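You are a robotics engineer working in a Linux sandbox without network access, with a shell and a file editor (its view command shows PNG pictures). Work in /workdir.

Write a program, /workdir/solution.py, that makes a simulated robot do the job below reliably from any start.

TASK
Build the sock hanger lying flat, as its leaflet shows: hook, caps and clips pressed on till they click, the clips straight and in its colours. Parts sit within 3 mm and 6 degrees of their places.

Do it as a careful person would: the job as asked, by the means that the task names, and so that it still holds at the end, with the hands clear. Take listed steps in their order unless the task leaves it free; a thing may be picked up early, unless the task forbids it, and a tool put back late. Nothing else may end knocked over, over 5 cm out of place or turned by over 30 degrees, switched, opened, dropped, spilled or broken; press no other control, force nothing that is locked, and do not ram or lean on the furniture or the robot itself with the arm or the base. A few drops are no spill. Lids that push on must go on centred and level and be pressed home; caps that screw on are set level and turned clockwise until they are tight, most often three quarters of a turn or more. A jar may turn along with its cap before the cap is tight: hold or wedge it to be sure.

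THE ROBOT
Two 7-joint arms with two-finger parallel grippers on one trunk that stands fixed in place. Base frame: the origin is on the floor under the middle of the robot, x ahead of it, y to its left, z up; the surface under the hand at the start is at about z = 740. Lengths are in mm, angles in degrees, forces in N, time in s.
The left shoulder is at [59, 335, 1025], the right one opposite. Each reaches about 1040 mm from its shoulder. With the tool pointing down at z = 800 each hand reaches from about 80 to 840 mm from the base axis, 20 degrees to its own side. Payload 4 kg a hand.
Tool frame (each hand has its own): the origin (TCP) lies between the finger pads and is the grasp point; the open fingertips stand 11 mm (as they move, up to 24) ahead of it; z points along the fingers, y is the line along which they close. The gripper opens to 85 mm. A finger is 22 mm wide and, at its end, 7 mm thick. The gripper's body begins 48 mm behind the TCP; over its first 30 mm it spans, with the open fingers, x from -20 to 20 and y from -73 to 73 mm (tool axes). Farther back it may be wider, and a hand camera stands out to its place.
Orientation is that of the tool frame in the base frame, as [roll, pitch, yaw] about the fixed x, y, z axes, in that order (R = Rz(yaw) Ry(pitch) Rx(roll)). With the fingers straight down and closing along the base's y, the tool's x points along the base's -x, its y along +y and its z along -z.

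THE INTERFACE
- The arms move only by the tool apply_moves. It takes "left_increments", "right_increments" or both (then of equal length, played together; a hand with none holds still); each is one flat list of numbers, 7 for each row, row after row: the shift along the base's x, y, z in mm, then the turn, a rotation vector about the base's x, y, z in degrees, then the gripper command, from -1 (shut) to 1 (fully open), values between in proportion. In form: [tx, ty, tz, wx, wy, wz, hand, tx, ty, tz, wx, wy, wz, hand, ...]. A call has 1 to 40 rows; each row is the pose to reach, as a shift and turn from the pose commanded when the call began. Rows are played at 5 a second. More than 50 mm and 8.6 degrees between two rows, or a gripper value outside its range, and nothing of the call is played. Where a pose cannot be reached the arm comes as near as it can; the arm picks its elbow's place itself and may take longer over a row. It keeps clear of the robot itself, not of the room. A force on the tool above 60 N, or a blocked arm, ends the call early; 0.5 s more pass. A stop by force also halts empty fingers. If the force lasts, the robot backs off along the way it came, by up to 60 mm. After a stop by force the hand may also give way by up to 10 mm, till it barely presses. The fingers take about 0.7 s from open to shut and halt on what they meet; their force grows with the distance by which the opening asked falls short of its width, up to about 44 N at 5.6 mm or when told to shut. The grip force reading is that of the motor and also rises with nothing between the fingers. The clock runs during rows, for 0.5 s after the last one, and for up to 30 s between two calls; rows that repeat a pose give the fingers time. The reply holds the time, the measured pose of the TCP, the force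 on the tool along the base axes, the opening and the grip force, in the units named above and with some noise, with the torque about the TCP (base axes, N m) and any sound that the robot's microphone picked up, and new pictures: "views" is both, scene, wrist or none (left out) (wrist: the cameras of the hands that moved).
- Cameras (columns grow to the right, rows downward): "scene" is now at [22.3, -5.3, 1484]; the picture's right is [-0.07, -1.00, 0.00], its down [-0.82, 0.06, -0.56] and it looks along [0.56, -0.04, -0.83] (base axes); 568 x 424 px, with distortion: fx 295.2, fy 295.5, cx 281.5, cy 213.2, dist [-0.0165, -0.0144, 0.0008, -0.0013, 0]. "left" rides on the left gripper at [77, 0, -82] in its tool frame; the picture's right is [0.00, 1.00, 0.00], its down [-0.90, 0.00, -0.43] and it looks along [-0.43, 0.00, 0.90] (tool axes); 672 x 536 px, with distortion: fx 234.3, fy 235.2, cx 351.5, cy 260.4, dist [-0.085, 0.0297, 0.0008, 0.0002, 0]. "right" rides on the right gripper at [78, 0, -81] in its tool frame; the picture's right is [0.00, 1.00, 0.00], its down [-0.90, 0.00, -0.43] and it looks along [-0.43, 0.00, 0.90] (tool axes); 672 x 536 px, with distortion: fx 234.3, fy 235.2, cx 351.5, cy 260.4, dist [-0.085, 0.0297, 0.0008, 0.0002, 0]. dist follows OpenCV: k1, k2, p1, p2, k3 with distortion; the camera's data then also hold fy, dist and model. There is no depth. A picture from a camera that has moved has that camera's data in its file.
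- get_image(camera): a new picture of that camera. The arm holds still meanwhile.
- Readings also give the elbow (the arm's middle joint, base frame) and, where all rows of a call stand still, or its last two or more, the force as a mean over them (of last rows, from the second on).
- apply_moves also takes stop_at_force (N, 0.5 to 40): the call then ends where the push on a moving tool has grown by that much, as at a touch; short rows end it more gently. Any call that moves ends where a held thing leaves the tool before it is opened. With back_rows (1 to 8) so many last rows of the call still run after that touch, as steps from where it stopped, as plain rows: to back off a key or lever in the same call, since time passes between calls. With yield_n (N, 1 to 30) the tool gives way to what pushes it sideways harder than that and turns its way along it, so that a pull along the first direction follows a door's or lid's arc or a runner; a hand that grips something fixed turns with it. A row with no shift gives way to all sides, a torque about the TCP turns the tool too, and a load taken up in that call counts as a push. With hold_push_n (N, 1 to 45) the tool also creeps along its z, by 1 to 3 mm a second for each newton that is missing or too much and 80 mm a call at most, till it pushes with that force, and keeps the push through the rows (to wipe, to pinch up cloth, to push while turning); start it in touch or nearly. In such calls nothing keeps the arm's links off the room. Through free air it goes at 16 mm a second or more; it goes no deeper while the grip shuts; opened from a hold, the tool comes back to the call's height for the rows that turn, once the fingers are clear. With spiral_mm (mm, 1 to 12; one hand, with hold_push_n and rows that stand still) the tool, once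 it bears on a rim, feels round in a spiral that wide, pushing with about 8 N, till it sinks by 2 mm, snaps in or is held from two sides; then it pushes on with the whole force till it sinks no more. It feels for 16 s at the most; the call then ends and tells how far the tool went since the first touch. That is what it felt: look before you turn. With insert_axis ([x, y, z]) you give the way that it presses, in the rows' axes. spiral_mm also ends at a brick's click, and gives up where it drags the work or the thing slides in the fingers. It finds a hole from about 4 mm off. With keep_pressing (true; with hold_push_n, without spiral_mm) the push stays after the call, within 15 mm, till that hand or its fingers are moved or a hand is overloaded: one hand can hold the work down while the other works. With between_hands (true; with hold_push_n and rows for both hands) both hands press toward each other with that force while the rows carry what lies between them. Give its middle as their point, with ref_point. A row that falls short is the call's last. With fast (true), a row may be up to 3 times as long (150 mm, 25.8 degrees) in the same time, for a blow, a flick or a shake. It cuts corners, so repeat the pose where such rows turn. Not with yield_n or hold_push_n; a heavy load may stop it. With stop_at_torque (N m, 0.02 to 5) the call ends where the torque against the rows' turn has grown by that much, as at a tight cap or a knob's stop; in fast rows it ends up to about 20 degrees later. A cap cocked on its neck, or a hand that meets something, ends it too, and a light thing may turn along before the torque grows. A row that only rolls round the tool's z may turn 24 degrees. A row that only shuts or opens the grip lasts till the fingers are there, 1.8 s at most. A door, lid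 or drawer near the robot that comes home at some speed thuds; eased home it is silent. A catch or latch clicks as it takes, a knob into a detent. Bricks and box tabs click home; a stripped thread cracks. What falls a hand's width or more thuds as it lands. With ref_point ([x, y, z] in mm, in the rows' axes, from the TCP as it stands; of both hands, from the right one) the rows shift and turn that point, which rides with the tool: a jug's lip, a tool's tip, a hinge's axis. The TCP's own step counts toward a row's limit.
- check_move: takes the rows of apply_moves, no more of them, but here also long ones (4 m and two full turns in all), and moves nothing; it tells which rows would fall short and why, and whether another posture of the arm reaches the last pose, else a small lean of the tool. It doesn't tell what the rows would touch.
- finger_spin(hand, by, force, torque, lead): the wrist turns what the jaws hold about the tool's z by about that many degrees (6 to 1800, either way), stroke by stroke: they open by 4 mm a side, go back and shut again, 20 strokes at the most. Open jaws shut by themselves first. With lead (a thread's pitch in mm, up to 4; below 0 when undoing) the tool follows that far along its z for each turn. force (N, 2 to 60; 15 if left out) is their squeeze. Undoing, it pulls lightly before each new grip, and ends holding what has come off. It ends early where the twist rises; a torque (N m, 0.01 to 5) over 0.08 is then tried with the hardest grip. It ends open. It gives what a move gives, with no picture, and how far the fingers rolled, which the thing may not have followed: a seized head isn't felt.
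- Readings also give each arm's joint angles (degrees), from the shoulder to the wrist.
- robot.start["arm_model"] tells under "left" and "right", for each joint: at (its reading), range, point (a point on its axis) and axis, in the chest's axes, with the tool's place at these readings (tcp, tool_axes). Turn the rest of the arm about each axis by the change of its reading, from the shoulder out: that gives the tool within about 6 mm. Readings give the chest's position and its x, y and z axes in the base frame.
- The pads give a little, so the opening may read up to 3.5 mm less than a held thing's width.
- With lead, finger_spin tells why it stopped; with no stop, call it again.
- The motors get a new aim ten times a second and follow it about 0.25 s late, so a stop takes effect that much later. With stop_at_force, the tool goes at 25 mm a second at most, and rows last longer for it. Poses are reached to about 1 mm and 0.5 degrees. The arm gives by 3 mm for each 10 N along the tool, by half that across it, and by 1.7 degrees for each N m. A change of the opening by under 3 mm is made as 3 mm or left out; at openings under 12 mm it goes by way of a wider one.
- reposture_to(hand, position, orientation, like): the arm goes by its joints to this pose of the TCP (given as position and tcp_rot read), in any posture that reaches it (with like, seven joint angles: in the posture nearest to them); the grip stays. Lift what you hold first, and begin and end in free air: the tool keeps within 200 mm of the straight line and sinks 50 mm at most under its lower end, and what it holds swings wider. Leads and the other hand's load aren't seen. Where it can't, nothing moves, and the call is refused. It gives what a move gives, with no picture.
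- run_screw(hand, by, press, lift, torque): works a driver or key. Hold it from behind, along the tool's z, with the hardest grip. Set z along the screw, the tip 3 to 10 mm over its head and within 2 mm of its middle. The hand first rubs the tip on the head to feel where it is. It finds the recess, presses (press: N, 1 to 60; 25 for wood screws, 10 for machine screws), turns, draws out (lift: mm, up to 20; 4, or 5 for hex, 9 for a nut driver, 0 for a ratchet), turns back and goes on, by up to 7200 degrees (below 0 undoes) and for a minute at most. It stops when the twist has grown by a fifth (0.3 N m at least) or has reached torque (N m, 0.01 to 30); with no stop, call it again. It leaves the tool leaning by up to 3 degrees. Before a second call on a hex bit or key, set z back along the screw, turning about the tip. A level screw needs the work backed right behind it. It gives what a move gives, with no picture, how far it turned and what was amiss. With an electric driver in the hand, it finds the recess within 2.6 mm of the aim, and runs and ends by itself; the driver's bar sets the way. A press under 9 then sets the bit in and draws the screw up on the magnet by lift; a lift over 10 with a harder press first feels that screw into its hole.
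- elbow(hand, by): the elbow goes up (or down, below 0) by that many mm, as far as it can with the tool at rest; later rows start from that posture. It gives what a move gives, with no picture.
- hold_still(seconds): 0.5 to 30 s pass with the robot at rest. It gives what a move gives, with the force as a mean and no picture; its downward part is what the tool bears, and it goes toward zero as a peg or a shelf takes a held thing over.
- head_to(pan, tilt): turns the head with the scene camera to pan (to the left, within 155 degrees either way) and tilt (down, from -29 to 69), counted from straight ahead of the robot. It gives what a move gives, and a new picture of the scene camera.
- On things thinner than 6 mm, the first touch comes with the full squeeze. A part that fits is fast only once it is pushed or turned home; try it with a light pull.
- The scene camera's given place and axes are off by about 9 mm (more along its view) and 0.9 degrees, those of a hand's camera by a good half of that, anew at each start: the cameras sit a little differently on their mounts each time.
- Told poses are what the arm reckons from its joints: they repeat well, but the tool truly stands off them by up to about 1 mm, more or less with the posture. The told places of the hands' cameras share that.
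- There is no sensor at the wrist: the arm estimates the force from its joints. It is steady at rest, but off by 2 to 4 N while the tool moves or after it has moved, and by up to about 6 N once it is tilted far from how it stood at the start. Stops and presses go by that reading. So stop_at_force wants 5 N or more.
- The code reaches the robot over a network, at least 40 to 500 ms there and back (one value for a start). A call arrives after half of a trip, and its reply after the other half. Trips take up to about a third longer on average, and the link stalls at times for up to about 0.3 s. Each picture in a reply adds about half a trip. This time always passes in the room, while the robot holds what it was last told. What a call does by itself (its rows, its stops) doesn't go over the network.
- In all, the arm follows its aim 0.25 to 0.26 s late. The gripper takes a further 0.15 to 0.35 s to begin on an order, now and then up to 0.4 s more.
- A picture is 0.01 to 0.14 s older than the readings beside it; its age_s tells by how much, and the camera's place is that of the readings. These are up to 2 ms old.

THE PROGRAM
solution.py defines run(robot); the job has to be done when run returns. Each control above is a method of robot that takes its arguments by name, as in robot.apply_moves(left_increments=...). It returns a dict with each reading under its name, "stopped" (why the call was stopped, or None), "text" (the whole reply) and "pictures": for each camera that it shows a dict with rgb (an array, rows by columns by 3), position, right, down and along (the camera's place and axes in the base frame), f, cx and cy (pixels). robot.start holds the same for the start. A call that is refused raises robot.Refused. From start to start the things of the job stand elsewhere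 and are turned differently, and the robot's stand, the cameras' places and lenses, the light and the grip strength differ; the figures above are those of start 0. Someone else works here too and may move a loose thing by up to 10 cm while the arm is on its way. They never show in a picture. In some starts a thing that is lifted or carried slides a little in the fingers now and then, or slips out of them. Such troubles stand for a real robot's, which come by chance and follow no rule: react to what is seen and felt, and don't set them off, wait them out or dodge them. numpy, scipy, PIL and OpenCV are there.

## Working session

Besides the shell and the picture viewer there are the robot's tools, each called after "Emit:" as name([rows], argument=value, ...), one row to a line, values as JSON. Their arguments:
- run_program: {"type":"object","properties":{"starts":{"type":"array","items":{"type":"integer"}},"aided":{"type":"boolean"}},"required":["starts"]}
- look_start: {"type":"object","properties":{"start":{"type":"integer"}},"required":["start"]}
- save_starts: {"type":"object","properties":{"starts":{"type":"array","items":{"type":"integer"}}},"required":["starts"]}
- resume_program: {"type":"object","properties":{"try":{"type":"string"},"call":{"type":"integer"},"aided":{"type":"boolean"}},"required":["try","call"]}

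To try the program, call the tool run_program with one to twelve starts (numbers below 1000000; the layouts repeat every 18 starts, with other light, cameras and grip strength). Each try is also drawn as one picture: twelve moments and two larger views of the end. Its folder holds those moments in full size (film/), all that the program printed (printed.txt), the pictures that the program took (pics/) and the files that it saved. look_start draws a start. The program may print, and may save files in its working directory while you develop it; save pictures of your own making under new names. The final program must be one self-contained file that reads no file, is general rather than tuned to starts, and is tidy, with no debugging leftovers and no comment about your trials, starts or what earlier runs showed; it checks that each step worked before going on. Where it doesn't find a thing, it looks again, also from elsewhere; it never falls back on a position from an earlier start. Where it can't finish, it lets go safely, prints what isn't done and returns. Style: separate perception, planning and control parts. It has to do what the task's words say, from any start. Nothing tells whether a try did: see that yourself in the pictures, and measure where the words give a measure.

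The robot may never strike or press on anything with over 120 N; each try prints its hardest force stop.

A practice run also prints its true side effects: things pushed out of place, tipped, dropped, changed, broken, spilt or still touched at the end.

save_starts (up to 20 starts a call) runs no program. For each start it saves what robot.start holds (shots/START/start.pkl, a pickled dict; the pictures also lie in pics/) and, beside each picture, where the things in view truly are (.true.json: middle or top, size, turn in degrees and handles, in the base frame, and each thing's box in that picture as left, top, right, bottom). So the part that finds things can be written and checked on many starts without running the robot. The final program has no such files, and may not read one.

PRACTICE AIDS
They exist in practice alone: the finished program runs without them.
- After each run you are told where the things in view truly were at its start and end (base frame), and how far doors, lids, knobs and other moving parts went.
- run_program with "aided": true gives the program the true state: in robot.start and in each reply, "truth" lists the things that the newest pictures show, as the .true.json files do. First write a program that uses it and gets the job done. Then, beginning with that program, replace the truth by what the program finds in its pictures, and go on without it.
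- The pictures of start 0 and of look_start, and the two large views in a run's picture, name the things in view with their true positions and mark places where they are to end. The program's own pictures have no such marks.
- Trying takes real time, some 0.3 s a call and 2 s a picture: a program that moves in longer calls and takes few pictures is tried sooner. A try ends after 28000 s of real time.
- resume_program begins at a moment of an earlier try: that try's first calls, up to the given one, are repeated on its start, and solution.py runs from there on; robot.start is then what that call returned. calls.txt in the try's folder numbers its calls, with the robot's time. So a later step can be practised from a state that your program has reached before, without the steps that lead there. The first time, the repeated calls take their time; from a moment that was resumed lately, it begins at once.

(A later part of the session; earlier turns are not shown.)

```bash
cd /workdir && cat src/26_find.py src/40_kinematics.py src/60_arm.py
```

```text
# ======================================================================================
# Perception: the parts
# ======================================================================================

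class Relief:
    """The height of the table, the board and some parts, on a 1 mm grid."""
    CORNER, SIZE = np.array([100, -900]), (1000, 1800)

    def __init__(self, board, rim, parts=()):
        self.board, self.rim = board, rim
        self.heights = np.full(self.SIZE, board[2, 3] - BOARD_THICKNESS, np.float32)
        solids = [apply(board, box(-BOARD_DEPTH / 2, BOARD_DEPTH / 2, -BOARD_WIDTH / 2, BOARD_WIDTH / 2, 0, 0)[0])]
        solids += [apply(part.pose, solid) for part in parts for solid in SHAPES[part.kind]]
        for solid in sorted(solids, key=lambda solid: solid[:, 2].max()):
            corners = np.round((solid[:, :2] - self.CORNER)[:, ::-1] * 16).astype(np.int32)
            cv2.fillConvexPoly(self.heights, cv2.convexHull(corners), float(solid[:, 2].max()), cv2.LINE_8, 4)

    def at(self, points):
        index = np.clip(np.round(points[..., :2] - self.CORNER).astype(int), 0, np.array(self.SIZE) - 1)
        return self.heights[index[..., 0], index[..., 1]]

    def on_table(self, points):
        x, y, _ = np.moveaxis(apply(inverse(self.board), points), -1, 0)
        return (-self.rim < x + BOARD_DEPTH / 2) & (x < BOARD_DEPTH / 2 + 200) & (abs(y) < TABLE_WIDTH / 2 - 25)

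    def settle(self, kind, rest, x, y, yaw):
        """The pose in which a part comes to lie lowest with its middle over x, y."""
        pose = lying(kind, rest, x, y, yaw, 0.0)
        middle, points = apply(pose, MIDDLES[kind]), apply(pose, CLOUDS[kind])
        under = self.at(points)
        if np.ptp(under) == 0:
            return shift(z=under[0]) @ pose
        slopes = np.linspace(-0.45, 0.45, 31)
        slopes = np.array(list(itertools.product(slopes, slopes)), np.float32)
        bearing = points[:, 2] < points[:, 2].min() + 11
        arms = np.float32(apply(turn(z=-yaw), points - middle)[bearing, :2])
        lifts = (np.float32(under - points[:, 2])[bearing] - slopes @ arms.T).max(1)
        best = np.argmin(lifts + np.linalg.norm(slopes, axis=1))
        tilt = apply(turn(z=yaw), np.degrees(np.arctan([slopes[best, 1], -slopes[best, 0], 0])))
        return shift(z=lifts[best]) @ turned_about(pose, middle, tilt)


def refit(view, relief, part, reaches, hidden=None):
    """The part as it lies according to this view, scored by its outline and its colour."""
    colour, pose, found = part.colour, part.pose, 0.0
    for reach in reaches:
        pivot = shift(*apply(pose, MIDDLES[part.kind]))
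        spin = 0 if part.kind == 'cap' and part.rest != 1 else 15
        pose, found = fit(view, SHAPES[part.kind], colour, pose, pivot, [8, 8, 0, 0, 0, spin], [reach], hidden)
        if reach > 2:
            part = replace(part, pose=pose)
            pose = relief.settle(part.kind, part.rest, *part.middle[:2], part.yaw)
    inside = view.mask(SHAPES[part.kind], pose)
    clear = view.clear > 0 if hidden is None else (view.clear > 0) & ~hidden
    if (inside & clear).sum() < 0.3 * inside.sum() + 10:
        return replace(part, pose=pose, score=0.0)
    if colour == 'black':
        return replace(part, pose=pose, score=found)
    if colour == 'grey':
        clear &= view.remembered('board', lambda: grown(view.mask(BOARD, relief.board), -3))
    filled, spilt = (view.matte(colour)[area & clear] for area in (inside, grown(inside, 6) & ~inside))
    return replace(part, pose=pose, score=(found + (filled.sum() + 16) / (len(filled) + 20)) / 2
                   - spilt.sum() / (len(spilt) + 20))


def best_fit(view, relief, guesses, hidden=None):
    """The one of several guesses at a part that matches the view best."""
    guesses = sorted((refit(view, relief, guess, [8, 5], hidden) for guess in guesses), key=lambda part: -part.score)
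    guesses = [refit(view, relief, guess, [3, 2, 2], hidden) for guess in guesses[:4]]
    return max(guesses, key=lambda part: part.score + (0.04 if part.rest == 0 else 0))


def patches(mask, least):
    """The pixels of each patch in a mask."""
    count, labels, stats, _ = cv2.connectedComponentsWithStats(mask.astype(np.uint8))
    return [np.argwhere(labels == i)[:, ::-1] for i in range(1, count) if stats[i, cv2.CC_STAT_AREA] >= least]


def find_coloured(view, relief, colour, wanted, hidden):
    """The clips, or the hook and the bar, at the places that are wanted."""
    level, parts = relief.board[2, 3] + 6, []
    mask = (view.matte(colour) > 0.5) & (view.clear > 0) & ~hidden
    queue = patches(grown(grown(mask, 1), -1), 60)
    while queue:
        pixels = queue.pop()
        points = view.on_level(pixels[::3], level)
        centre, sides, _ = cv2.minAreaRect(np.float32(points[:, :2]))
        centre, length = np.r_[centre, level], max(sides)
        if not 45 < length < 420 or not relief.on_table(centre) or not wanted(points).any():
            continue
        kind = 'clip' if colour != 'teal' else 'bar' if length > 150 else 'hook'
        image = np.full(mask.shape, -1, np.float32)
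        image[pixels[:, 1], pixels[:, 0]] = 1
        grid = TopView(centre, [length / 2 + 25] * 2, 4 if kind == 'bar' else 2)
        evidence, seen = grid.lay(view, image)
        guesses, yaws = [], np.arange(0, 360, 3 if kind == 'bar' else 8)
        for rest in range(len(RESTS[kind])):
            flat = lying(kind, rest, 0, 0, 0, 0)
            if rest == 0 or kind == 'hook':
                axis = grid.search(evidence * seen, SHAPES[kind], flat, yaws, 8)[0][2]
            for yaw in (axis,) if kind == 'hook' else (axis, axis + 180):
                place = grid.search(evidence * seen, SHAPES[kind], flat, yaw + yaws[:5] - yaws[2], 8)[0]
                guesses.append(Part(kind, colour, relief.settle(kind, rest, *place), rest))
        part = best_fit(view, relief, guesses, hidden)
        if part.score > 0.35:
            parts.append(part)
            queue += patches((image > 0) & ~grown(view.mask(SHAPES[kind], part.pose), 3), max(60, len(pixels) // 4))
    return parts


def edge_field(image):
    """The doubled direction of the edges as complex numbers, whose length nears 1 for plain edges."""
    slopes = [cv2.Sobel(image, cv2.CV_32F, *order, scale=0.125) for order in ((0, 1), (1, 0))]
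    doubled = ((slopes[0] + 1j * slopes[1]) ** 2).sum(2)
    return doubled / (np.abs(doubled) + 0.025 ** 2)


def roundness(edges, step, radii):
    """How well the edges around each point follow circles of these radii."""
    half = int(max(radii) / step) + 2
    offsets = step * (np.arange(-half, half + 1)[:, None] + 1j * np.arange(-half, half + 1))
    kernel = sum(np.exp(-0.5 * ((np.abs(offsets) - radius) / step) ** 2) / radius for radius in radii)
    kernel = kernel * np.exp(2j * np.angle(offsets)) * (offsets != 0) / kernel.sum()
    return sum(cv2.filter2D(np.float32(part(edges)), -1, np.float32(part(kernel))) for part in (np.real, np.imag))


def plain_edges(view, relief, hidden):
    """A grid under the camera, and on it the edges that no coloured part accounts for."""
    camera = place_of(view.pose)
    height = camera[2] - relief.board[2, 3]
    grid = TopView(camera - (height - 2) * UP, [1.1 * height + 60] * 2, max(1.0, height / 240))
    logs, seen = grid.lay(view, view.logs)
    coloured = sum(view.matte(colour) for colour in CLIP_COLOURS + ('teal',)) > 0.5
    seen &= grid.lay(view, np.uint8(grown(coloured, 4) | hidden))[0] == 0
    seen &= grown(relief.on_table(grid.points - 11 * UP), -4)
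    x, y, _ = np.moveaxis(np.abs(apply(inverse(relief.board), grid.points)), -1, 0)
    seen &= np.abs(np.maximum(x - BOARD_DEPTH / 2, y - BOARD_WIDTH / 2)) > 2 + grid.step
    return grid, edge_field(logs) * seen


def find_links(view, relief, wanted, hidden):
    """The grey links. They hardly differ from the table, so they are found by the run of their edges."""
    grid, edges = plain_edges(view, relief, hidden)
    layers = np.dstack([edges.real, edges.imag, roundness(edges, grid.step, (3.4, 9)),
                        grid.lay(view, view.matte('wood'))[0]]).astype(np.float32)

    def ahead(image, along, across=0.0):
        return np.roll(image, (round(along / grid.step), round(across / grid.step)), (0, 1))

    best, best_yaw = np.zeros(edges.shape, np.float32), np.zeros(edges.shape)
    for yaw in range(0, 180, 3):
        real, imaginary, eyes, wood = cv2.split(rotated(layers, -yaw))
        lines = -np.cos(np.radians(2 * yaw)) * real - np.sin(np.radians(2 * yaw)) * imaginary
        lines = cv2.dilate(cv2.blur(np.float32(lines), (1, int(90 / grid.step))), np.ones((1, 3)))
        lines -= 0.8 * np.maximum(np.maximum(ahead(lines, 100), ahead(lines, -100)), 0)
        eyes = cv2.dilate(eyes, np.ones((3, 3)))
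        scores = (np.minimum(ahead(lines, 0, 6), ahead(lines, 0, -6)) + np.minimum(ahead(eyes, 48), ahead(eyes, -48))
                  - cv2.blur(wood, (3, int(90 / grid.step))))
        scores = rotated(scores, yaw)
        best_yaw[scores > best] = yaw
        best = np.maximum(best, scores)
    best *= wanted(grid.points) & relief.on_table(grid.points)
    links = []
    while best.max() > 0.55 and len(links) < 3:
        index = np.unravel_index(np.argmax(best), best.shape)
        (x, y, _), yaw = grid.points[index], best_yaw[index]
        left = np.array([-np.sin(np.radians(yaw)), np.cos(np.radians(yaw))])
        guesses = [Part('link', 'grey', relief.settle('link', rest, *((x, y) + aside * left), yaw), rest)
                   for rest, aside in ((0, 0), (1, 0), (1, -4), (2, 0), (2, 4), (3, 0))]
        link = best_fit(view, relief, guesses, hidden)
        link.first = best[index]
        links.append(link)
        best[np.linalg.norm(grid.points - grid.points[index], axis=2) < 45] = 0
    return links


def hole_depth(view, pose):
    """How much darker the middle of a cap's upper face is than its rim: plain where the cap is upside down."""
    top = apply(pose, MIDDLES['cap']) + 6 * UP
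    angles = np.radians(np.arange(0, 360, 15))
    circle = np.c_[np.cos(angles), np.sin(angles), 0 * angles]
    light = sample(view.logs.mean(2), view.pixels(top + np.array([2.2, 3.0, 5.0, 6.0])[:, None, None] * circle))
    return float(np.median(light[2:].mean(0) - light[:2].min(0)))


def find_caps(view, relief, wanted, hidden):
    """The black caps, as dark spots of their size."""
    grid, edges = plain_edges(view, relief, hidden)
    light = grid.lay(view, view.logs[..., 0])[0]
    size = int(25 / grid.step) | 1
    closed = cv2.morphologyEx(cv2.GaussianBlur(light, (0, 0), 1), cv2.MORPH_CLOSE, np.ones((size, size)))
    dark = cv2.GaussianBlur(closed - light, (0, 0), 4 / grid.step)
    scores = np.minimum(dark, 0.6) + cv2.GaussianBlur(roundness(edges, grid.step, (7.5, 9, 10.5)), (0, 0), 1)
    scores *= wanted(grid.points) & relief.on_table(grid.points)
    caps = []
    while scores.max() > 0.6 and len(caps) < 6:
        index = np.unravel_index(np.argmax(scores), scores.shape)
        x, y, _ = view.on_level(view.pixels(grid.points[index]), relief.at(grid.points[index]) + 6)[0]
        guesses = [Part('cap', 'black', lying('cap', rest, x, y, yaw, relief.at(np.array([x, y]))), rest)
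                   for rest, yaw in [(0, 0)] + [(1, yaw) for yaw in range(0, 180, 30)]]
        cap = best_fit(view, relief, guesses, hidden)
        cap.first, cap.hole = scores[index], hole_depth(view, cap.pose)
        caps.append(cap)
        scores[np.linalg.norm(grid.points - grid.points[index], axis=2) < 16] = 0
    return caps


# ======================================================================================
# Planning: the arm's reach and the room
# ======================================================================================

CAMERA_IN_TOOL = np.array([77.0, 0.0, -82.0])
HAND_BALLS = np.array([  # x, y, z in the tool frame and radius
    [0, 0, 5, 22], [0, 30, -20, 22], [0, -30, -20, 22], [0, 52, -60, 23], [0, -52, -60, 23],
    [0, 0, -90, 42], [77, 0, -92, 34], [0, 0, -150, 48], [0, 0, -230, 48], [0, 0, -310, 55]], float)
ELBOW_RADIUS = 80.0
JOINT_MARGIN = np.array([12.0, 8.0, 12.0, 5.0, 12.0, 6.0, 12.0])
LEAST_ELBOW_BEND, LEAST_WRIST_BEND = 22.0, 17.0
ROW_SHIFT, ROW_TURN = 45.0, 8.0


class Kinematics:
    """One arm's joints, and how they move when the tool is led along a path."""

    def __init__(self, start, side):
        model, chest = start['arm_model'][side], np.array(start['chest position'])
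        self.zero = np.array(model['at'], float)
        self.points = np.array(model['point']) + chest
        self.axes = np.array(model['axis']) / np.linalg.norm(model['axis'], axis=1)[:, None]
        self.cross = np.array([np.cross(np.eye(3), axis) for axis in self.axes])
        self.tool = shift(*(np.array(model['tcp']) + chest))
        self.tool[:3, :3] = Rotation.from_matrix(np.array(model['tool_axes']).T).as_matrix()
        limits = np.array(model['range'])
        self.low, self.high = limits[:, 0] + JOINT_MARGIN, limits[:, 1] - JOINT_MARGIN
        self.low[3], self.low[5] = LEAST_ELBOW_BEND, LEAST_WRIST_BEND
        self.shoulder = self.points[1]

    def forward(self, joints):
        """The tool's pose, a point on each joint's axis, and the Jacobian (m and rad)."""
        angles = np.radians(joints - self.zero)[:, None, None]
        turns = np.eye(3) + np.sin(angles) * self.cross + (1 - np.cos(angles)) * self.cross @ self.cross
        pose, points, axes = np.eye(4), np.empty((7, 3)), np.empty((7, 3))
        for i, (point, rotation) in enumerate(zip(self.points, turns)):
            points[i], axes[i] = pose[:3, :3] @ point + pose[:3, 3], pose[:3, :3] @ self.axes[i]
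            pose[:3, :3] = pose[:3, :3] @ rotation
            pose[:3, 3] = points[i] - pose[:3, :3] @ point
        pose = pose @ self.tool
        return pose, points, np.vstack([np.cross(axes, pose[:3, 3] - points).T / 1000, axes.T])

    def follow(self, joints, goal):
        """The joints after the least motion that brings the tool to a near pose, or None."""
        for _ in range(8):
            pose, _, jacobian = self.forward(joints)
            twist = goal[:3, :3] @ pose[:3, :3].T
            error = np.r_[(goal[:3, 3] - pose[:3, 3]) / 1000, (twist - twist.T)[[2, 0, 1], [1, 2, 0]] / 2]
            if np.abs(error).max() < 1e-3:
                return joints
            step = np.linalg.solve(jacobian @ jacobian.T + 1e-5 * np.eye(6), error)
            joints = joints + np.degrees(jacobian.T @ step)
        return None

    def swivel(self, joints):
        """How far the elbow has swung to the left of its highest place."""
        points = self.forward(joints)[1]
        reach = points[5] - points[1]
        left = np.cross(UP, reach)
        top = np.cross(reach, left)
        elbow = points[3] - points[1]
        return np.degrees(np.arctan2(elbow @ left / np.linalg.norm(left), elbow @ top / np.linalg.norm(top)))

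    def with_swivel(self, joints, swivel):
        """The joints that hold the tool still while the elbow swings to this angle, or None."""
        pose = self.forward(joints)[0]
        for _ in range(30):
            now = self.swivel(joints)
            if abs(swivel - now) < 1:
                return joints
            idle = np.linalg.svd(self.forward(joints)[2])[2][-1]
            step = (swivel - now) / (self.swivel(joints + idle) - now)
            joints = self.follow(joints + idle * np.clip(step, -10, 10), pose)
            if joints is None:
                break
        return None

    def path(self, joints, start, goal, row_shift=ROW_SHIFT):
        """Evenly spaced poses to the goal, turning the way round that the wrist allows."""
        yaws = [heading(pose @ DOWN) for pose in (start, goal)]
        tilts = [rotation_vector(turn(z=-yaw) @ pose @ DOWN) for yaw, pose in zip(yaws, (start, goal))]
        reaches = [apply(pose, [0, 0, -310]) - self.shoulder for pose in (start, goal)]
        swing = wrap(np.degrees(np.arctan2(reaches[1][1], reaches[1][0]) - np.arctan2(reaches[0][1], reaches[0][0])))
        sense = -np.sign(self.axes[6] @ self.tool[:3, 2])
        spin = wrap(yaws[1] - yaws[0])
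        if abs(spin) > 30:
            spin = min((spin - 360, spin, spin + 360), key=lambda s: abs(joints[6] + sense * (s - swing)))
        travel = goal[:3, 3] - start[:3, 3]
        count = int(np.ceil(max(1, np.linalg.norm(travel) / row_shift,
                                (abs(spin) + np.linalg.norm(tilts[1] - tilts[0])) / ROW_TURN)))
        return [shift(*(start[:3, 3] + s * travel)) @ turn(z=yaws[0] + s * spin)
                @ turn(*(tilts[0] + s * (tilts[1] - tilts[0]))) @ DOWN for s in np.arange(1, count + 1) / count]

    def rehearse(self, joints, goals, room):
        """The joints after passing through the goals, or None if a limit or the room is in the way."""
        pose = self.forward(joints)[0]
        low, high = np.minimum(self.low, joints), np.maximum(self.high, joints)
        least = min(0.0, self.clearance(joints, room) - 1)
        for goal in goals:
            for pose in self.path(joints, pose, goal):
                joints = self.follow(joints, pose)
                if joints is None or np.any(joints < low) or np.any(joints > high):
                    return None
                if self.clearance(joints, room) < least:
                    return None
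        return joints

    def clearance(self, joints, room):
        pose, points, _ = self.forward(joints)
        centres = np.vstack([apply(pose, HAND_BALLS[:, :3]), (points[3] + points[5]) / 2, points[3]])
        return room.clearance(centres, np.r_[HAND_BALLS[:, 3], ELBOW_RADIUS, ELBOW_RADIUS])


@dataclass
class Room:
    """What the arms have to keep clear of: the walls at the table's sides, the leaflet and the table."""
    right_wall: float = -500.0
    left_wall: float = 500.0
    leaflet: np.ndarray = None  # the middle of its lower edge; x points to its back, y along the edge
    floor: float = 775.0

    def clearance(self, centres, radii):
        gaps = np.minimum(self.left_wall - centres[:, 1], centres[:, 1] - self.right_wall)
        gaps[3:] = np.minimum(gaps[3:], centres[3:, 2] - self.floor)
        if self.leaflet is not None:
            x, y, z = apply(inverse(self.leaflet), centres).T
            lean = np.radians(LEAFLET_LEAN)
            outside = np.array([z * np.sin(lean) - x * np.cos(lean), np.abs(y) - LEAFLET_WIDTH / 2,
                                z - LEAFLET_HEIGHT * np.cos(lean)])
            gaps = np.minimum(gaps, np.linalg.norm(np.maximum(outside, 0), axis=0))
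        return float((gaps - radii).min() - 8)


# ======================================================================================
# Control: one arm
# ======================================================================================

FULL_OPENING = 85.0


class Arm:
    """Moves one arm, and keeps track of what it was told and what it reads."""

    def __init__(self, robot, side):
        self.robot, self.side = robot, side
        self.kinematics = Kinematics(robot.start, side)
        self.mount = np.eye(4)
        self.read(robot.start)
        self.aim = self.pose
        self.opening = min(self.width, FULL_OPENING)

    def read(self, reply):
        self.pose = shift(*reply[self.side + '_position'])
        self.pose[:3, :3] = Rotation.from_euler('xyz', reply[self.side + '_tcp_rot'], degrees=True).as_matrix()
        self.joints = np.array(reply[self.side + '_joint angles'], float)
        self.force = np.array(reply.get(self.side + '_mean force') or reply[self.side + '_contact_force'], float)
        self.width = reply[self.side + '_width']
        self.text = reply['text']

    def play(self, poses, opening=None, **options):
        """Plays poses as rows. Returns why the arm stopped early, or None."""
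        if opening is not None:
            self.opening = opening
        grip = float(np.clip(2 * self.opening / FULL_OPENING - 1, -1, 1))
        while poses:
            rows = []
            for pose in poses[:40]:
                twist = rotation_vector(pose @ inverse(self.aim))
                if rows and np.linalg.norm(twist) > 165:
                    break
                rows.append([*(pose[:3, 3] - self.aim[:3, 3]), *twist, grip])
            reply = self.robot.apply_moves(**{self.side + '_increments': np.ravel(rows).tolist()}, **options)
            self.read(reply)
            self.aim, poses = poses[len(rows) - 1], poses[len(rows):]
            stopped = reply['stopped'] or ('out of reach' if 'out of reach' in self.text else None)
            if stopped:
                self.aim = self.pose
                return stopped
        return None

    def rows(self, goals, row_shift=ROW_SHIFT):
        poses, joints = [self.aim], self.joints
        for goal in goals:
            leg = self.kinematics.path(joints, poses[-1], goal, row_shift)
            poses += leg
            for pose in leg if len(goals) > 1 else ():
                followed = self.kinematics.follow(joints, pose)
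                joints = joints if followed is None else followed
        return poses[1:]

    def move(self, *goals, opening=None, row_shift=ROW_SHIFT):
        """Goes through the goals in free air."""
        stopped = self.play(self.rows(goals, row_shift), opening)
        if stopped:
            raise Trouble(f'the {self.side} arm was stopped: {stopped}')
        if np.linalg.norm(self.pose[:3, 3] - self.aim[:3, 3]) > 2.5:
            self.aim = self.pose

    def swing_elbow(self, joints):
        angles = Rotation.from_matrix(self.pose[:3, :3]).as_euler('xyz', degrees=True)
        self.read(self.robot.reposture_to(hand=self.side, position=self.pose[:3, 3].tolist(),
                                          orientation=angles.tolist(), like=joints.tolist()))
        self.aim = self.pose
```

```bash
cd /workdir && cat dev.py dev_data.py t_find.py t_link.py t_cap.py
```

```text
import pickle,glob,time,sys
for _f in sorted(glob.glob('/workdir/src/*.py')): exec(compile(open(_f).read(),_f,'exec'))
np.set_printoptions(suppress=True,precision=2,linewidth=200)
def data(s): return pickle.load(open(f'/workdir/data/{s}.pkl','rb'))
def save(n,im): cv2.imwrite('/workdir/v/'+n,np.ascontiguousarray(im[...,::-1]))
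def grid(ims,n):
    h=max(i.shape[0] for i in ims); w=max(i.shape[1] for i in ims)
    ims=[np.pad(i,((0,h-i.shape[0]),(0,w-i.shape[1]),(0,0))) for i in ims]; ims+=[ims[0]*0]*(-len(ims)%n)
    return np.vstack([np.hstack(ims[i:i+n]) for i in range(0,len(ims),n)])
def label(im,t,y=14): return cv2.putText(np.ascontiguousarray(im),str(t),(2,y),0,.45,(0,255,0),1)
def nominal(D):
    F=np.array([t for t in D['things'] if 'frame' in t['name']][0]['centre'])
    fx,y0=515+50*round((F[0]-515)/50),-15+50*round((F[1]+15)/50)
    if abs(F[0]-548)<2: fx=615
    return fx-65,y0
def true_pose(t):
    k=t['name'].split()[-1]; c=(np.min(HULLS[k],0)+np.max(HULLS[k],0))/2
    return shift(*t['centre'])@turn(z=t['yaw']+90)@shift(*-c)
def cast_of(D,side):
    bx,y0=nominal(D); X,Y=np.meshgrid(np.arange(-150,150,5)+bx,np.arange(-420,420,5)+y0); B=np.stack([X,Y,X*0+749],-1)
    p=[p for p in D['pics'] if p['side']==side and p['tag']=='cal'][1]; v=View(p,Camera(),p['tool'],p['width']); uv=v.pixels(B)
    l=sample(v.logs,uv)[sample(v.clear,uv)>0]; return np.median(l-l[:,1:2],0)-WOOD_TINT
def overlay(v,shape,pose,im=None,z=1,col=(0,255,0),colour=None):
    if im is None: im=cv2.resize(v.rgb,None,fx=z,fy=z,interpolation=cv2.INTER_CUBIC)
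    px,n,_=v.outline(shape,inverse(v.pose)@pose)
    for q in (px+.5)*z-.5:
        x,y=np.round(q).astype(int)
        if 0<=x<im.shape[1] and 0<=y<im.shape[0]: im[y,x]=col
    return im
CAL=pickle.load(open('/workdir/data/cal.pkl','rb'))
def views_of(s,D=None):
    D=D or data(s); cams={side:Camera(CAL[s,side][0],CAL[s,side][1],True) for side in SIDES}; out=[]
    for p in D['pics']:
        v=View(p,cams[p['side']],p['tool'],p['width']); v.tag=p['tag'] if isinstance(p['tag'],str) else 'part'; v.side=p['side']; v.truth=p['truth']
        v.target=None if isinstance(p['tag'],str) else p['tag'][1]; out.append(v)
    return D,out
def crop(v,X,r,z,im=None):
    c=v.pixels(np.array(X,float)); im=cv2.resize(v.rgb,None,fx=z,fy=z,interpolation=cv2.INTER_CUBIC) if im is None else im
    return cv2.getRectSubPix(im,(2*r*z,2*r*z),tuple((c+.5)*z))
LAY=pickle.load(open('/workdir/data/lay.pkl','rb'))
def hidden_of(s,v): return grown(v.mask(SHAPES['frame'],CAL[s,v.side][2])|v.mask(LEAFLET_STAND,LAY[s][2]),6)

import pickle
LOG=open('log.txt','w')
def P(*a): print(*a,file=LOG,flush=True)
def view_pose(X,d,yaw,pitch,roll=0,lean=0,sh=None,ray=-10):
    R=tool_axes(yaw,pitch,roll)
    if lean:
        r=np.r_[(X-sh)[:2],0]; r/=np.linalg.norm(r); R=turn(*(np.cross(r,UP)*lean))@R
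    dr=R[:3,:3]@np.array([np.sin(np.radians(ray)),0,np.cos(np.radians(ray))])
    return shift(*(X-d*dr-R[:3,:3]@CAMERA_IN_TOOL))@R
def run(robot):
    D=[]; T={}
    arms={s:Arm(robot,s) for s in SIDES}; room=Room()
    def pic(a,tag):
        o=robot.get_image(camera=a.side)
        p=dict(o['pictures'][a.side]); p.update(tag=tag,side=a.side,tool=a.pose,truth=o['truth'],width=a.width,joints=a.joints); D.append(p)
        for t in o['truth']:
            for k in [k for k in T if k[0]==t['name'] and np.hypot(k[1]-t['centre'][0],k[2]-t['centre'][1])<8]: del T[k]
            T[(t['name'],*t['centre'][:2])]=t
    def go(a,goals,tag=''):
        K=a.kinematics
        for sw in (None,0,12,-12,24,-24):
            q=a.joints if sw is None else K.with_swivel(a.joints,sw)
            if sw is None and abs(K.swivel(q))>30: continue
            if q is None: continue
            e=K.rehearse(q,goals,room)
            if e is not None:
                if sw is not None:
                    a.swing_elbow(q); P('swivel',sw,K.swivel(a.joints).round(1),a.text.split('\n')[0])
                try: a.move(*goals)
                except Trouble as x: P('TROUBLE',x)
                P(a.side,tag[-28:] if tag[:1]=='(' else tag,a.pose[:3,3],a.joints,'pred err',abs(e-a.joints).max().round(1),'sw',K.swivel(a.joints).round(),K.swivel(e).round(),'elbow',K.forward(a.joints)[1][3].round(),a.text.split('\n')[0])
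                return True
        return False
    def look(a,X,d,yaw,pitch,roll=0,tag='',ray=-10):
        for lean in (0,10,-10,20,-20,30):
            g=view_pose(np.array(X,float),d,yaw,pitch,roll,lean,a.kinematics.shoulder,ray)
            if go(a,[g],f'{tag} lean {lean}'): pic(a,tag); return True
        P('cannot look',a.side,tag); return False
    sg={'left':1,'right':-1}
    try:
        for s,a in arms.items():
            p=dict(robot.start['pictures'][s]); p.update(tag='start',side=s,tool=a.pose,truth=robot.start['truth'],width=a.width); D.append(p)
        for s,a in arms.items():
            P(go(a,[shift(380,sg[s]*280,1000)@tool_axes(0,20)],'home')); pic(a,'home')
        F=np.array([t for t in T.values() if 'frame' in t['name']][0]['centre'])
        fx,y0=515+50*round((F[0]-515)/50),-15+50*round((F[1]+15)/50); bx=fx-65
        room.left_wall,room.right_wall=y0+620,y0-620
        park=lambda a:go(a,[shift(250,sg[a.side]*360,1000)@tool_axes(0,0)],'park')
        park(arms['right'])
        for s,a in arms.items():
            for dx,pt in ((-20,0),(80,15)):
                look(a,[bx+dx,y0+sg[s]*280,749],330,0,pt,tag='survey',ray=-pt)
            for d,yaw,pitch,roll in ((250,-70*sg[s],10,0),(300,0,10,0),(250,60*sg[s],10,0),(220,0,10,-25*sg[s]),(160,0,10,0)):
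                look(a,F,d,yaw,pitch,roll,'cal')
            if s=='right':
                for dy in (-10,-170): look(a,[fx+235,y0+dy,790],190,0,20,tag='leaflet',ray=5)
                go(a,[shift(fx-50,y0+sg[s]*150,900)@tool_axes(0,10)])
            room.leaflet=shift(fx+215,y0,740)
            done=[]
            while True:
                todo=[t for t in T.values() if (t['centre'][1]>y0)==(s=='left') and 'frame' not in t['name'] and not any(np.linalg.norm(np.array(t['centre'])-c)<8 for c in done)]
                if not todo: break
                t=min(todo,key=lambda t:np.hypot(*(np.array(t['centre'])-a.pose[:3,3])[:2])); done.append(np.array(t['centre']))
                yaw=0 if 'cap' in t['name'] else (t['yaw']+90+90)%180-90
                look(a,t['centre'],170,yaw,10,tag=('part',t),ray=-10) or look(a,t['centre'],200,0,10,tag=('part',t),ray=-10)
            room.leaflet=None
            go(a,[at_height(a.aim,900)]); park(a)
    finally:
        pickle.dump(dict(pics=D,things=list(T.values()),start={k:v for k,v in robot.start.items() if k!='pictures'}),open('data.pkl','wb'))
from dev import *
def match(p,things):
    c=apply(p.pose,(HULLS[p.kind].min(0)+HULLS[p.kind].max(0))/2)
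    ts=[t for t in things if t['name'].split()[-1]==p.kind and t['name'].split()[0]==p.colour]
    if not ts: return None,None
    t=min(ts,key=lambda t:np.linalg.norm(t['centre']-c)); return t,c-t['centre']
if __name__=='__main__':
  tag=sys.argv[1]; R=[]; bad=[]
  for s in eval(sys.argv[2]):
    D,ws=views_of(s); B=LAY[s][0]; rel=Relief(B,LAY[s][1])
    for v in ws:
        if v.tag!=tag: continue
        t0=time.time(); ps=[]
        cam=place_of(v.pose)
        for col in CLIP_COLOURS+('teal',):
            ps+=find_coloured(v,rel,col,lambda P:np.linalg.norm((P-cam)[:,:2],axis=1)<.7*(cam[2]-749),np.zeros(v.rgb.shape[:2],bool))
        for p in ps:
            t,e=match(p,D['things'])
            tilt=np.degrees(np.arccos(np.clip(p.pose[2,2],-1,1))); inside=(v.clear[v.mask(SHAPES[p.kind],p.pose)]).mean()
            px=v.pixels(apply(p.pose,HULLS[p.kind])); whole=inside>.97 and (px>3).all() and (px<[668,532]).all()
            if t is None or np.linalg.norm(e)>25: 
                if whole and p.score<.6: bad.append(label(crop(v,p.middle,70,2,overlay(v,SHAPES[p.kind],p.pose,z=2)),f'{s} ? {p.kind} r{p.rest} {p.score:.2f}'))
                continue
            dy=wrap(heading(p.pose)-t['yaw']-90) if t['tilt']<45 else 0
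            if not whole: continue
            R.append((p.kind,*e,dy,tilt-t['tilt'],p.score))
            if np.abs(e).max()>3.5 or abs(dy)>3 or abs(tilt-t['tilt'])>15 or p.score<.55:
                bad.append(label(label(crop(v,p.middle,70,2,overlay(v,SHAPES[p.kind],p.pose,z=2)),f"{s} r{p.rest} {p.score:.2f} t{t['tilt']}/{tilt:.0f}"),f'{e.round(1)} {dy:.0f}',30))
    print(s,len(ps),'%.1fs'%(time.time()-t0),end='; ',flush=True)
  for k in ('clip','hook','bar'):
    a=np.array([r[1:] for r in R if r[0]==k]); print('\n',k,len(a),'median',np.median(a,0),'p90',np.percentile(abs(a),90,0),'score p5',np.percentile(a[:,-1],5))
  print(len(bad))
  if bad: save('ov.png',grid(bad[:42],7))
from dev import *
from t_find import match
tag=sys.argv[1]; bad=[]; T=[];Fa=[]
for s in eval(sys.argv[2]):
    D,ws=views_of(s); B=LAY[s][0]; rel=Relief(B,LAY[s][1])
    for v in ws:
        if v.tag!=tag or (tag=='part' and 'link' not in v.target['name']): continue
        t0=time.time(); cam=place_of(v.pose)
        want=lambda P:(np.linalg.norm((P-cam)[...,:2],axis=-1)<.9*(cam[2]-749))
        ps=find_links(v,rel,want,hidden_of(s,v)); dt=time.time()-t0
        hit=[]
        for p in ps:
            t,e=match(p,D['things'])
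            if t is not None and np.linalg.norm(e)<15:
                hit.append(t); T.append((p.first,p.score)); dy=(p.yaw-t['yaw'])%180-90
                if p.first<.8 or abs(dy)>2 or np.abs(e).max()>2.2 or (p.rest>0)!=(t['tilt']>60): bad.append(label(label(crop(v,p.middle,70,2,overlay(v,SHAPES['link'],p.pose,z=2)),f"{s} r{p.rest} {p.first:.2f} {p.score:.2f} t{t['tilt']}/{p.tilt:.0f}"),f'{e.round(1)} {dy:.0f}',30))
            else:
                Fa.append((p.first,p.score))
                if p.first>.45: bad.append(label(crop(v,p.middle,70,2,overlay(v,SHAPES['link'],p.pose,z=2)),f'{s} FALSE {p.first:.2f} {p.score:.2f}'))
        for t in D['things']:
            if 'link' in t['name'] and t not in hit and want(np.array([t['centre']]))[0] and sample(v.clear,v.pixels(apply(true_pose(t),HULLS['link']))[None]).all():
                bad.append(label(crop(v,t['centre'],70,2),f'{s} MISSED'))
    print(s,'%.1fs'%dt,end='; ',flush=True)
print('\ntrue',len(T),np.percentile(T,[0,5,25,50],0).T,'\nfalse',len(Fa),np.percentile(Fa,[50,90,100],0).T if Fa else '')
print(len(bad)); save('ov.png',grid(bad[:35],7))
from dev import *
from t_find import match
bad=[]; T=[];Fa=[]; H=[]
for s in eval(sys.argv[2]):
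    D,ws=views_of(s); B=LAY[s][0]; rel=Relief(B,LAY[s][1])
    for v in ws:
        if v.tag!=sys.argv[1]: continue
        t0=time.time(); cam=place_of(v.pose)
        want=lambda P:(np.linalg.norm((P-cam)[...,:2],axis=-1)<.9*(cam[2]-749))
        if not any('cap' in t['name'] and want(np.array(t['centre'])) for t in D['things']) and v.tag=='part': continue
        ps=find_caps(v,rel,want,hidden_of(s,v)); dt=time.time()-t0
        hit=[]
        for p in ps:
            t,e=match(p,D['things']); ang=np.degrees(np.arctan2(distance(p.pose,v.pose),cam[2]-749))
            ov=lambda:crop(v,p.middle,25,3,overlay(v,SHAPES['cap'],p.pose,z=3))
            if t is not None and np.linalg.norm(e)<12:
                hit.append(t); T.append((p.first,p.score)); H.append((t['tilt'],p.hole,ang))
                if p.first<.7 or np.abs(e).max()>2.5 or (p.rest==1)!=(t['tilt']==90): bad.append(label(label(ov(),f"{s} r{p.rest} {p.first:.2f} {p.score:.2f} t{t['tilt']}"),f'{e.round(1)}',30))
            else:
                Fa.append((p.first,p.score))
                if p.first>.7 and p.score>.7: bad.append(label(ov(),f'{s} F {p.first:.2f} {p.score:.2f}'))
        for t in D['things']:
            if 'cap' in t['name'] and t not in hit and want(np.array([t['centre']]))[0] and sample(v.clear,v.pixels(np.array(t['centre'])+HULLS['cap']*1.5-[0,0,6])[None]).all():
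                bad.append(label(crop(v,t['centre'],25,3),f'{s} MISSED'))
    print(s,'%.1fs'%dt,end='; ',flush=True)
print('\ntrue',len(T),np.percentile(T,[0,5,25,50],0).T,'\nfalse',len(Fa),np.percentile(Fa,[50,90,100],0).T if Fa else '')
H=np.array(H); print('upside',H[H[:,0]==180][:,1:].T,'\nupright',np.sort(H[H[:,0]==0][:,1])[-12:])
print(len(bad)); save('ov.png',grid(bad[:72],12))
```

```bash
cd /workdir && cat base.py lg && ls runs && ls runs/013* runs/010* | head -60
```

```text
import numpy as np, cv2, pickle
from scipy.spatial.transform import Rotation as Rot
def rpy(a): return Rot.from_euler('xyz',a,degrees=True).as_matrix()
def rz(a): return rpy([0,0,a])
def ry(a): return rpy([0,a,0])
def rx(a): return rpy([a,0,0])
DOWN=rpy([180,0,0])
LOG=open('log.txt','w')
def P(*a): print(*a,file=LOG,flush=True)
class A:
    def __init__(s,robot):
        s.r=robot; s.last=robot.start; s.log=[('start',{},robot.start)]
        s.g={h:robot.start[h+'_width']/42.5-1 for h in('left','right')}
    def call(s,name,**k):
        o=getattr(s.r,name)(**k); s.log.append((name,k,o))
        if 'left_position' in o: s.last=o
        return o
    def pose(s,h): return np.array(s.last[h+'_position']),rpy(s.last[h+'_tcp_rot'])
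    def go(s,h,p=None,R=None,w=None,step=40,rs=8,hold=0,d=None,**k):
        p0,R0=s.pose(h)
        if d is not None: p=p0+np.array(d,float)
        p=p0 if p is None else np.array(p,float); R=R0 if R is None else R
        if w is not None: s.g[h]=w/42.5-1
        s.g[h]=float(np.clip(s.g[h],-1,1))
        d=p-p0; rv=Rot.from_matrix(R@R0.T).as_rotvec(degrees=True)
        n=int(max(1,np.ceil(np.linalg.norm(d)/step),np.ceil(np.linalg.norm(rv)/rs)))
        rows=[]
        for i in list(range(1,n+1))+[n]*hold: rows+=[*(d*i/n),*(rv*i/n),s.g[h]]
        o=s.call('apply_moves',**{h+'_increments':[float(x) for x in rows]},**k)
        ex=[l[:150] for l in o['text'].split('\n') if not l.startswith(('left','right','chest','head','t:','stopped in','stops so'))]
        P(h[0],p.round(1),'at',o[h+'_position'],'F',o[h+'_contact_force'],'T',o[h+'_wrist_torque'],'w',o[h+'_width'],(o['stopped'] or '')[:60],ex or '')
        return o
    def pic(s,h,name=''):
        return s.call('get_image',camera=h,) if not s.log.append(('tag',name,None)) else None
    def save(s): pickle.dump(s.log,open('log.pkl','wb'))
def run(robot):
    a=A(robot)
    try: main(a)
    finally: a.save()

def truth(a,h,name,near):
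    o=a.pic(h)
    ts=[t for t in o['truth'] if name in t['name']]
    t=min(ts,key=lambda t:np.hypot(t['centre'][0]-near[0],t['centre'][1]-near[1]))
    P('truth',t['name'],t['centre'],t['yaw'],t['tilt'])
    return np.array(t['centre']),t['yaw']
def u(a): return np.array([np.cos(np.radians(a)),np.sin(np.radians(a)),0])
def home(a):
    for h,s in (('left',1),('right',-1)):
        a.go(h,[450,s*330,1000],rz(s*-90)@DOWN); a.go(h,R=DOWN)
def pick(a,h,name,near,off,dd=90,z=774.5,w=36):
    c,yaw=truth(a,h,name,near); d=yaw+dd if dd is not None else 0
    d=(d+180)%360-180
    p=c+u(d)*off; R=rz(d)@DOWN
    a.go(h,[p[0],p[1],830],R,w=w)
    c,yaw=truth(a,h,name,near); d=yaw+dd if dd is not None else 0
    p=c+u(d)*off; R=rz(d)@DOWN
    a.go(h,[p[0],p[1],790],R,w=w)
    a.go(h,[p[0],p[1],z],R,step=10)
    a.go(h,w=0)
    a.go(h,[p[0],p[1],830],R)
def push(a,h,fmax,st=2,n=14):
    for i in range(n):
        o=a.go(h,d=[0,0,-st],hold=2)
        if o[h+'_contact_force'][2]>fmax: break
#!/bin/bash
cat $(ls -d runs/* | tail -1)/log.txt | sed 's/  */ /g; s/stopped in row//; s/: the force on the tool ch.*ged//; s/ T \[[^]]*\]//' | grep -vE '(830|900|860|790|800|787|1000)\. ?\] at' | cut -c1-200
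002_start0
003_start0
005_start0
006_start0
007_start0
008_start0
009_start0
010_start0
011_start0
011_start16
012_start0
012_start16
013_start0
013_start1
013_start2
013_start3
013_start4
013_start5
013_start6
013_start7
013_start8
014_start10
014_start11
014_start12
014_start13
014_start14
014_start15
014_start16
014_start17
014_start9
runs/010_start0:
calls.txt
film
film.png
log.pkl
log.txt
pics
printed.txt
solution.py

runs/013_start0:
calls.txt
data.pkl
film
film.png
log.txt
pics
printed.txt
solution.py

runs/013_start1:
calls.txt
data.pkl
film
film.png
log.txt
pics
printed.txt
solution.py

runs/013_start2:
calls.txt
data.pkl
film
film.png
log.txt
pics
printed.txt
solution.py

runs/013_start3:
calls.txt
data.pkl
film
film.png
log.txt
pics
printed.txt
solution.py

runs/013_start4:
calls.txt
data.pkl
film
film.png
log.txt
pics
printed.txt
solution.py
```

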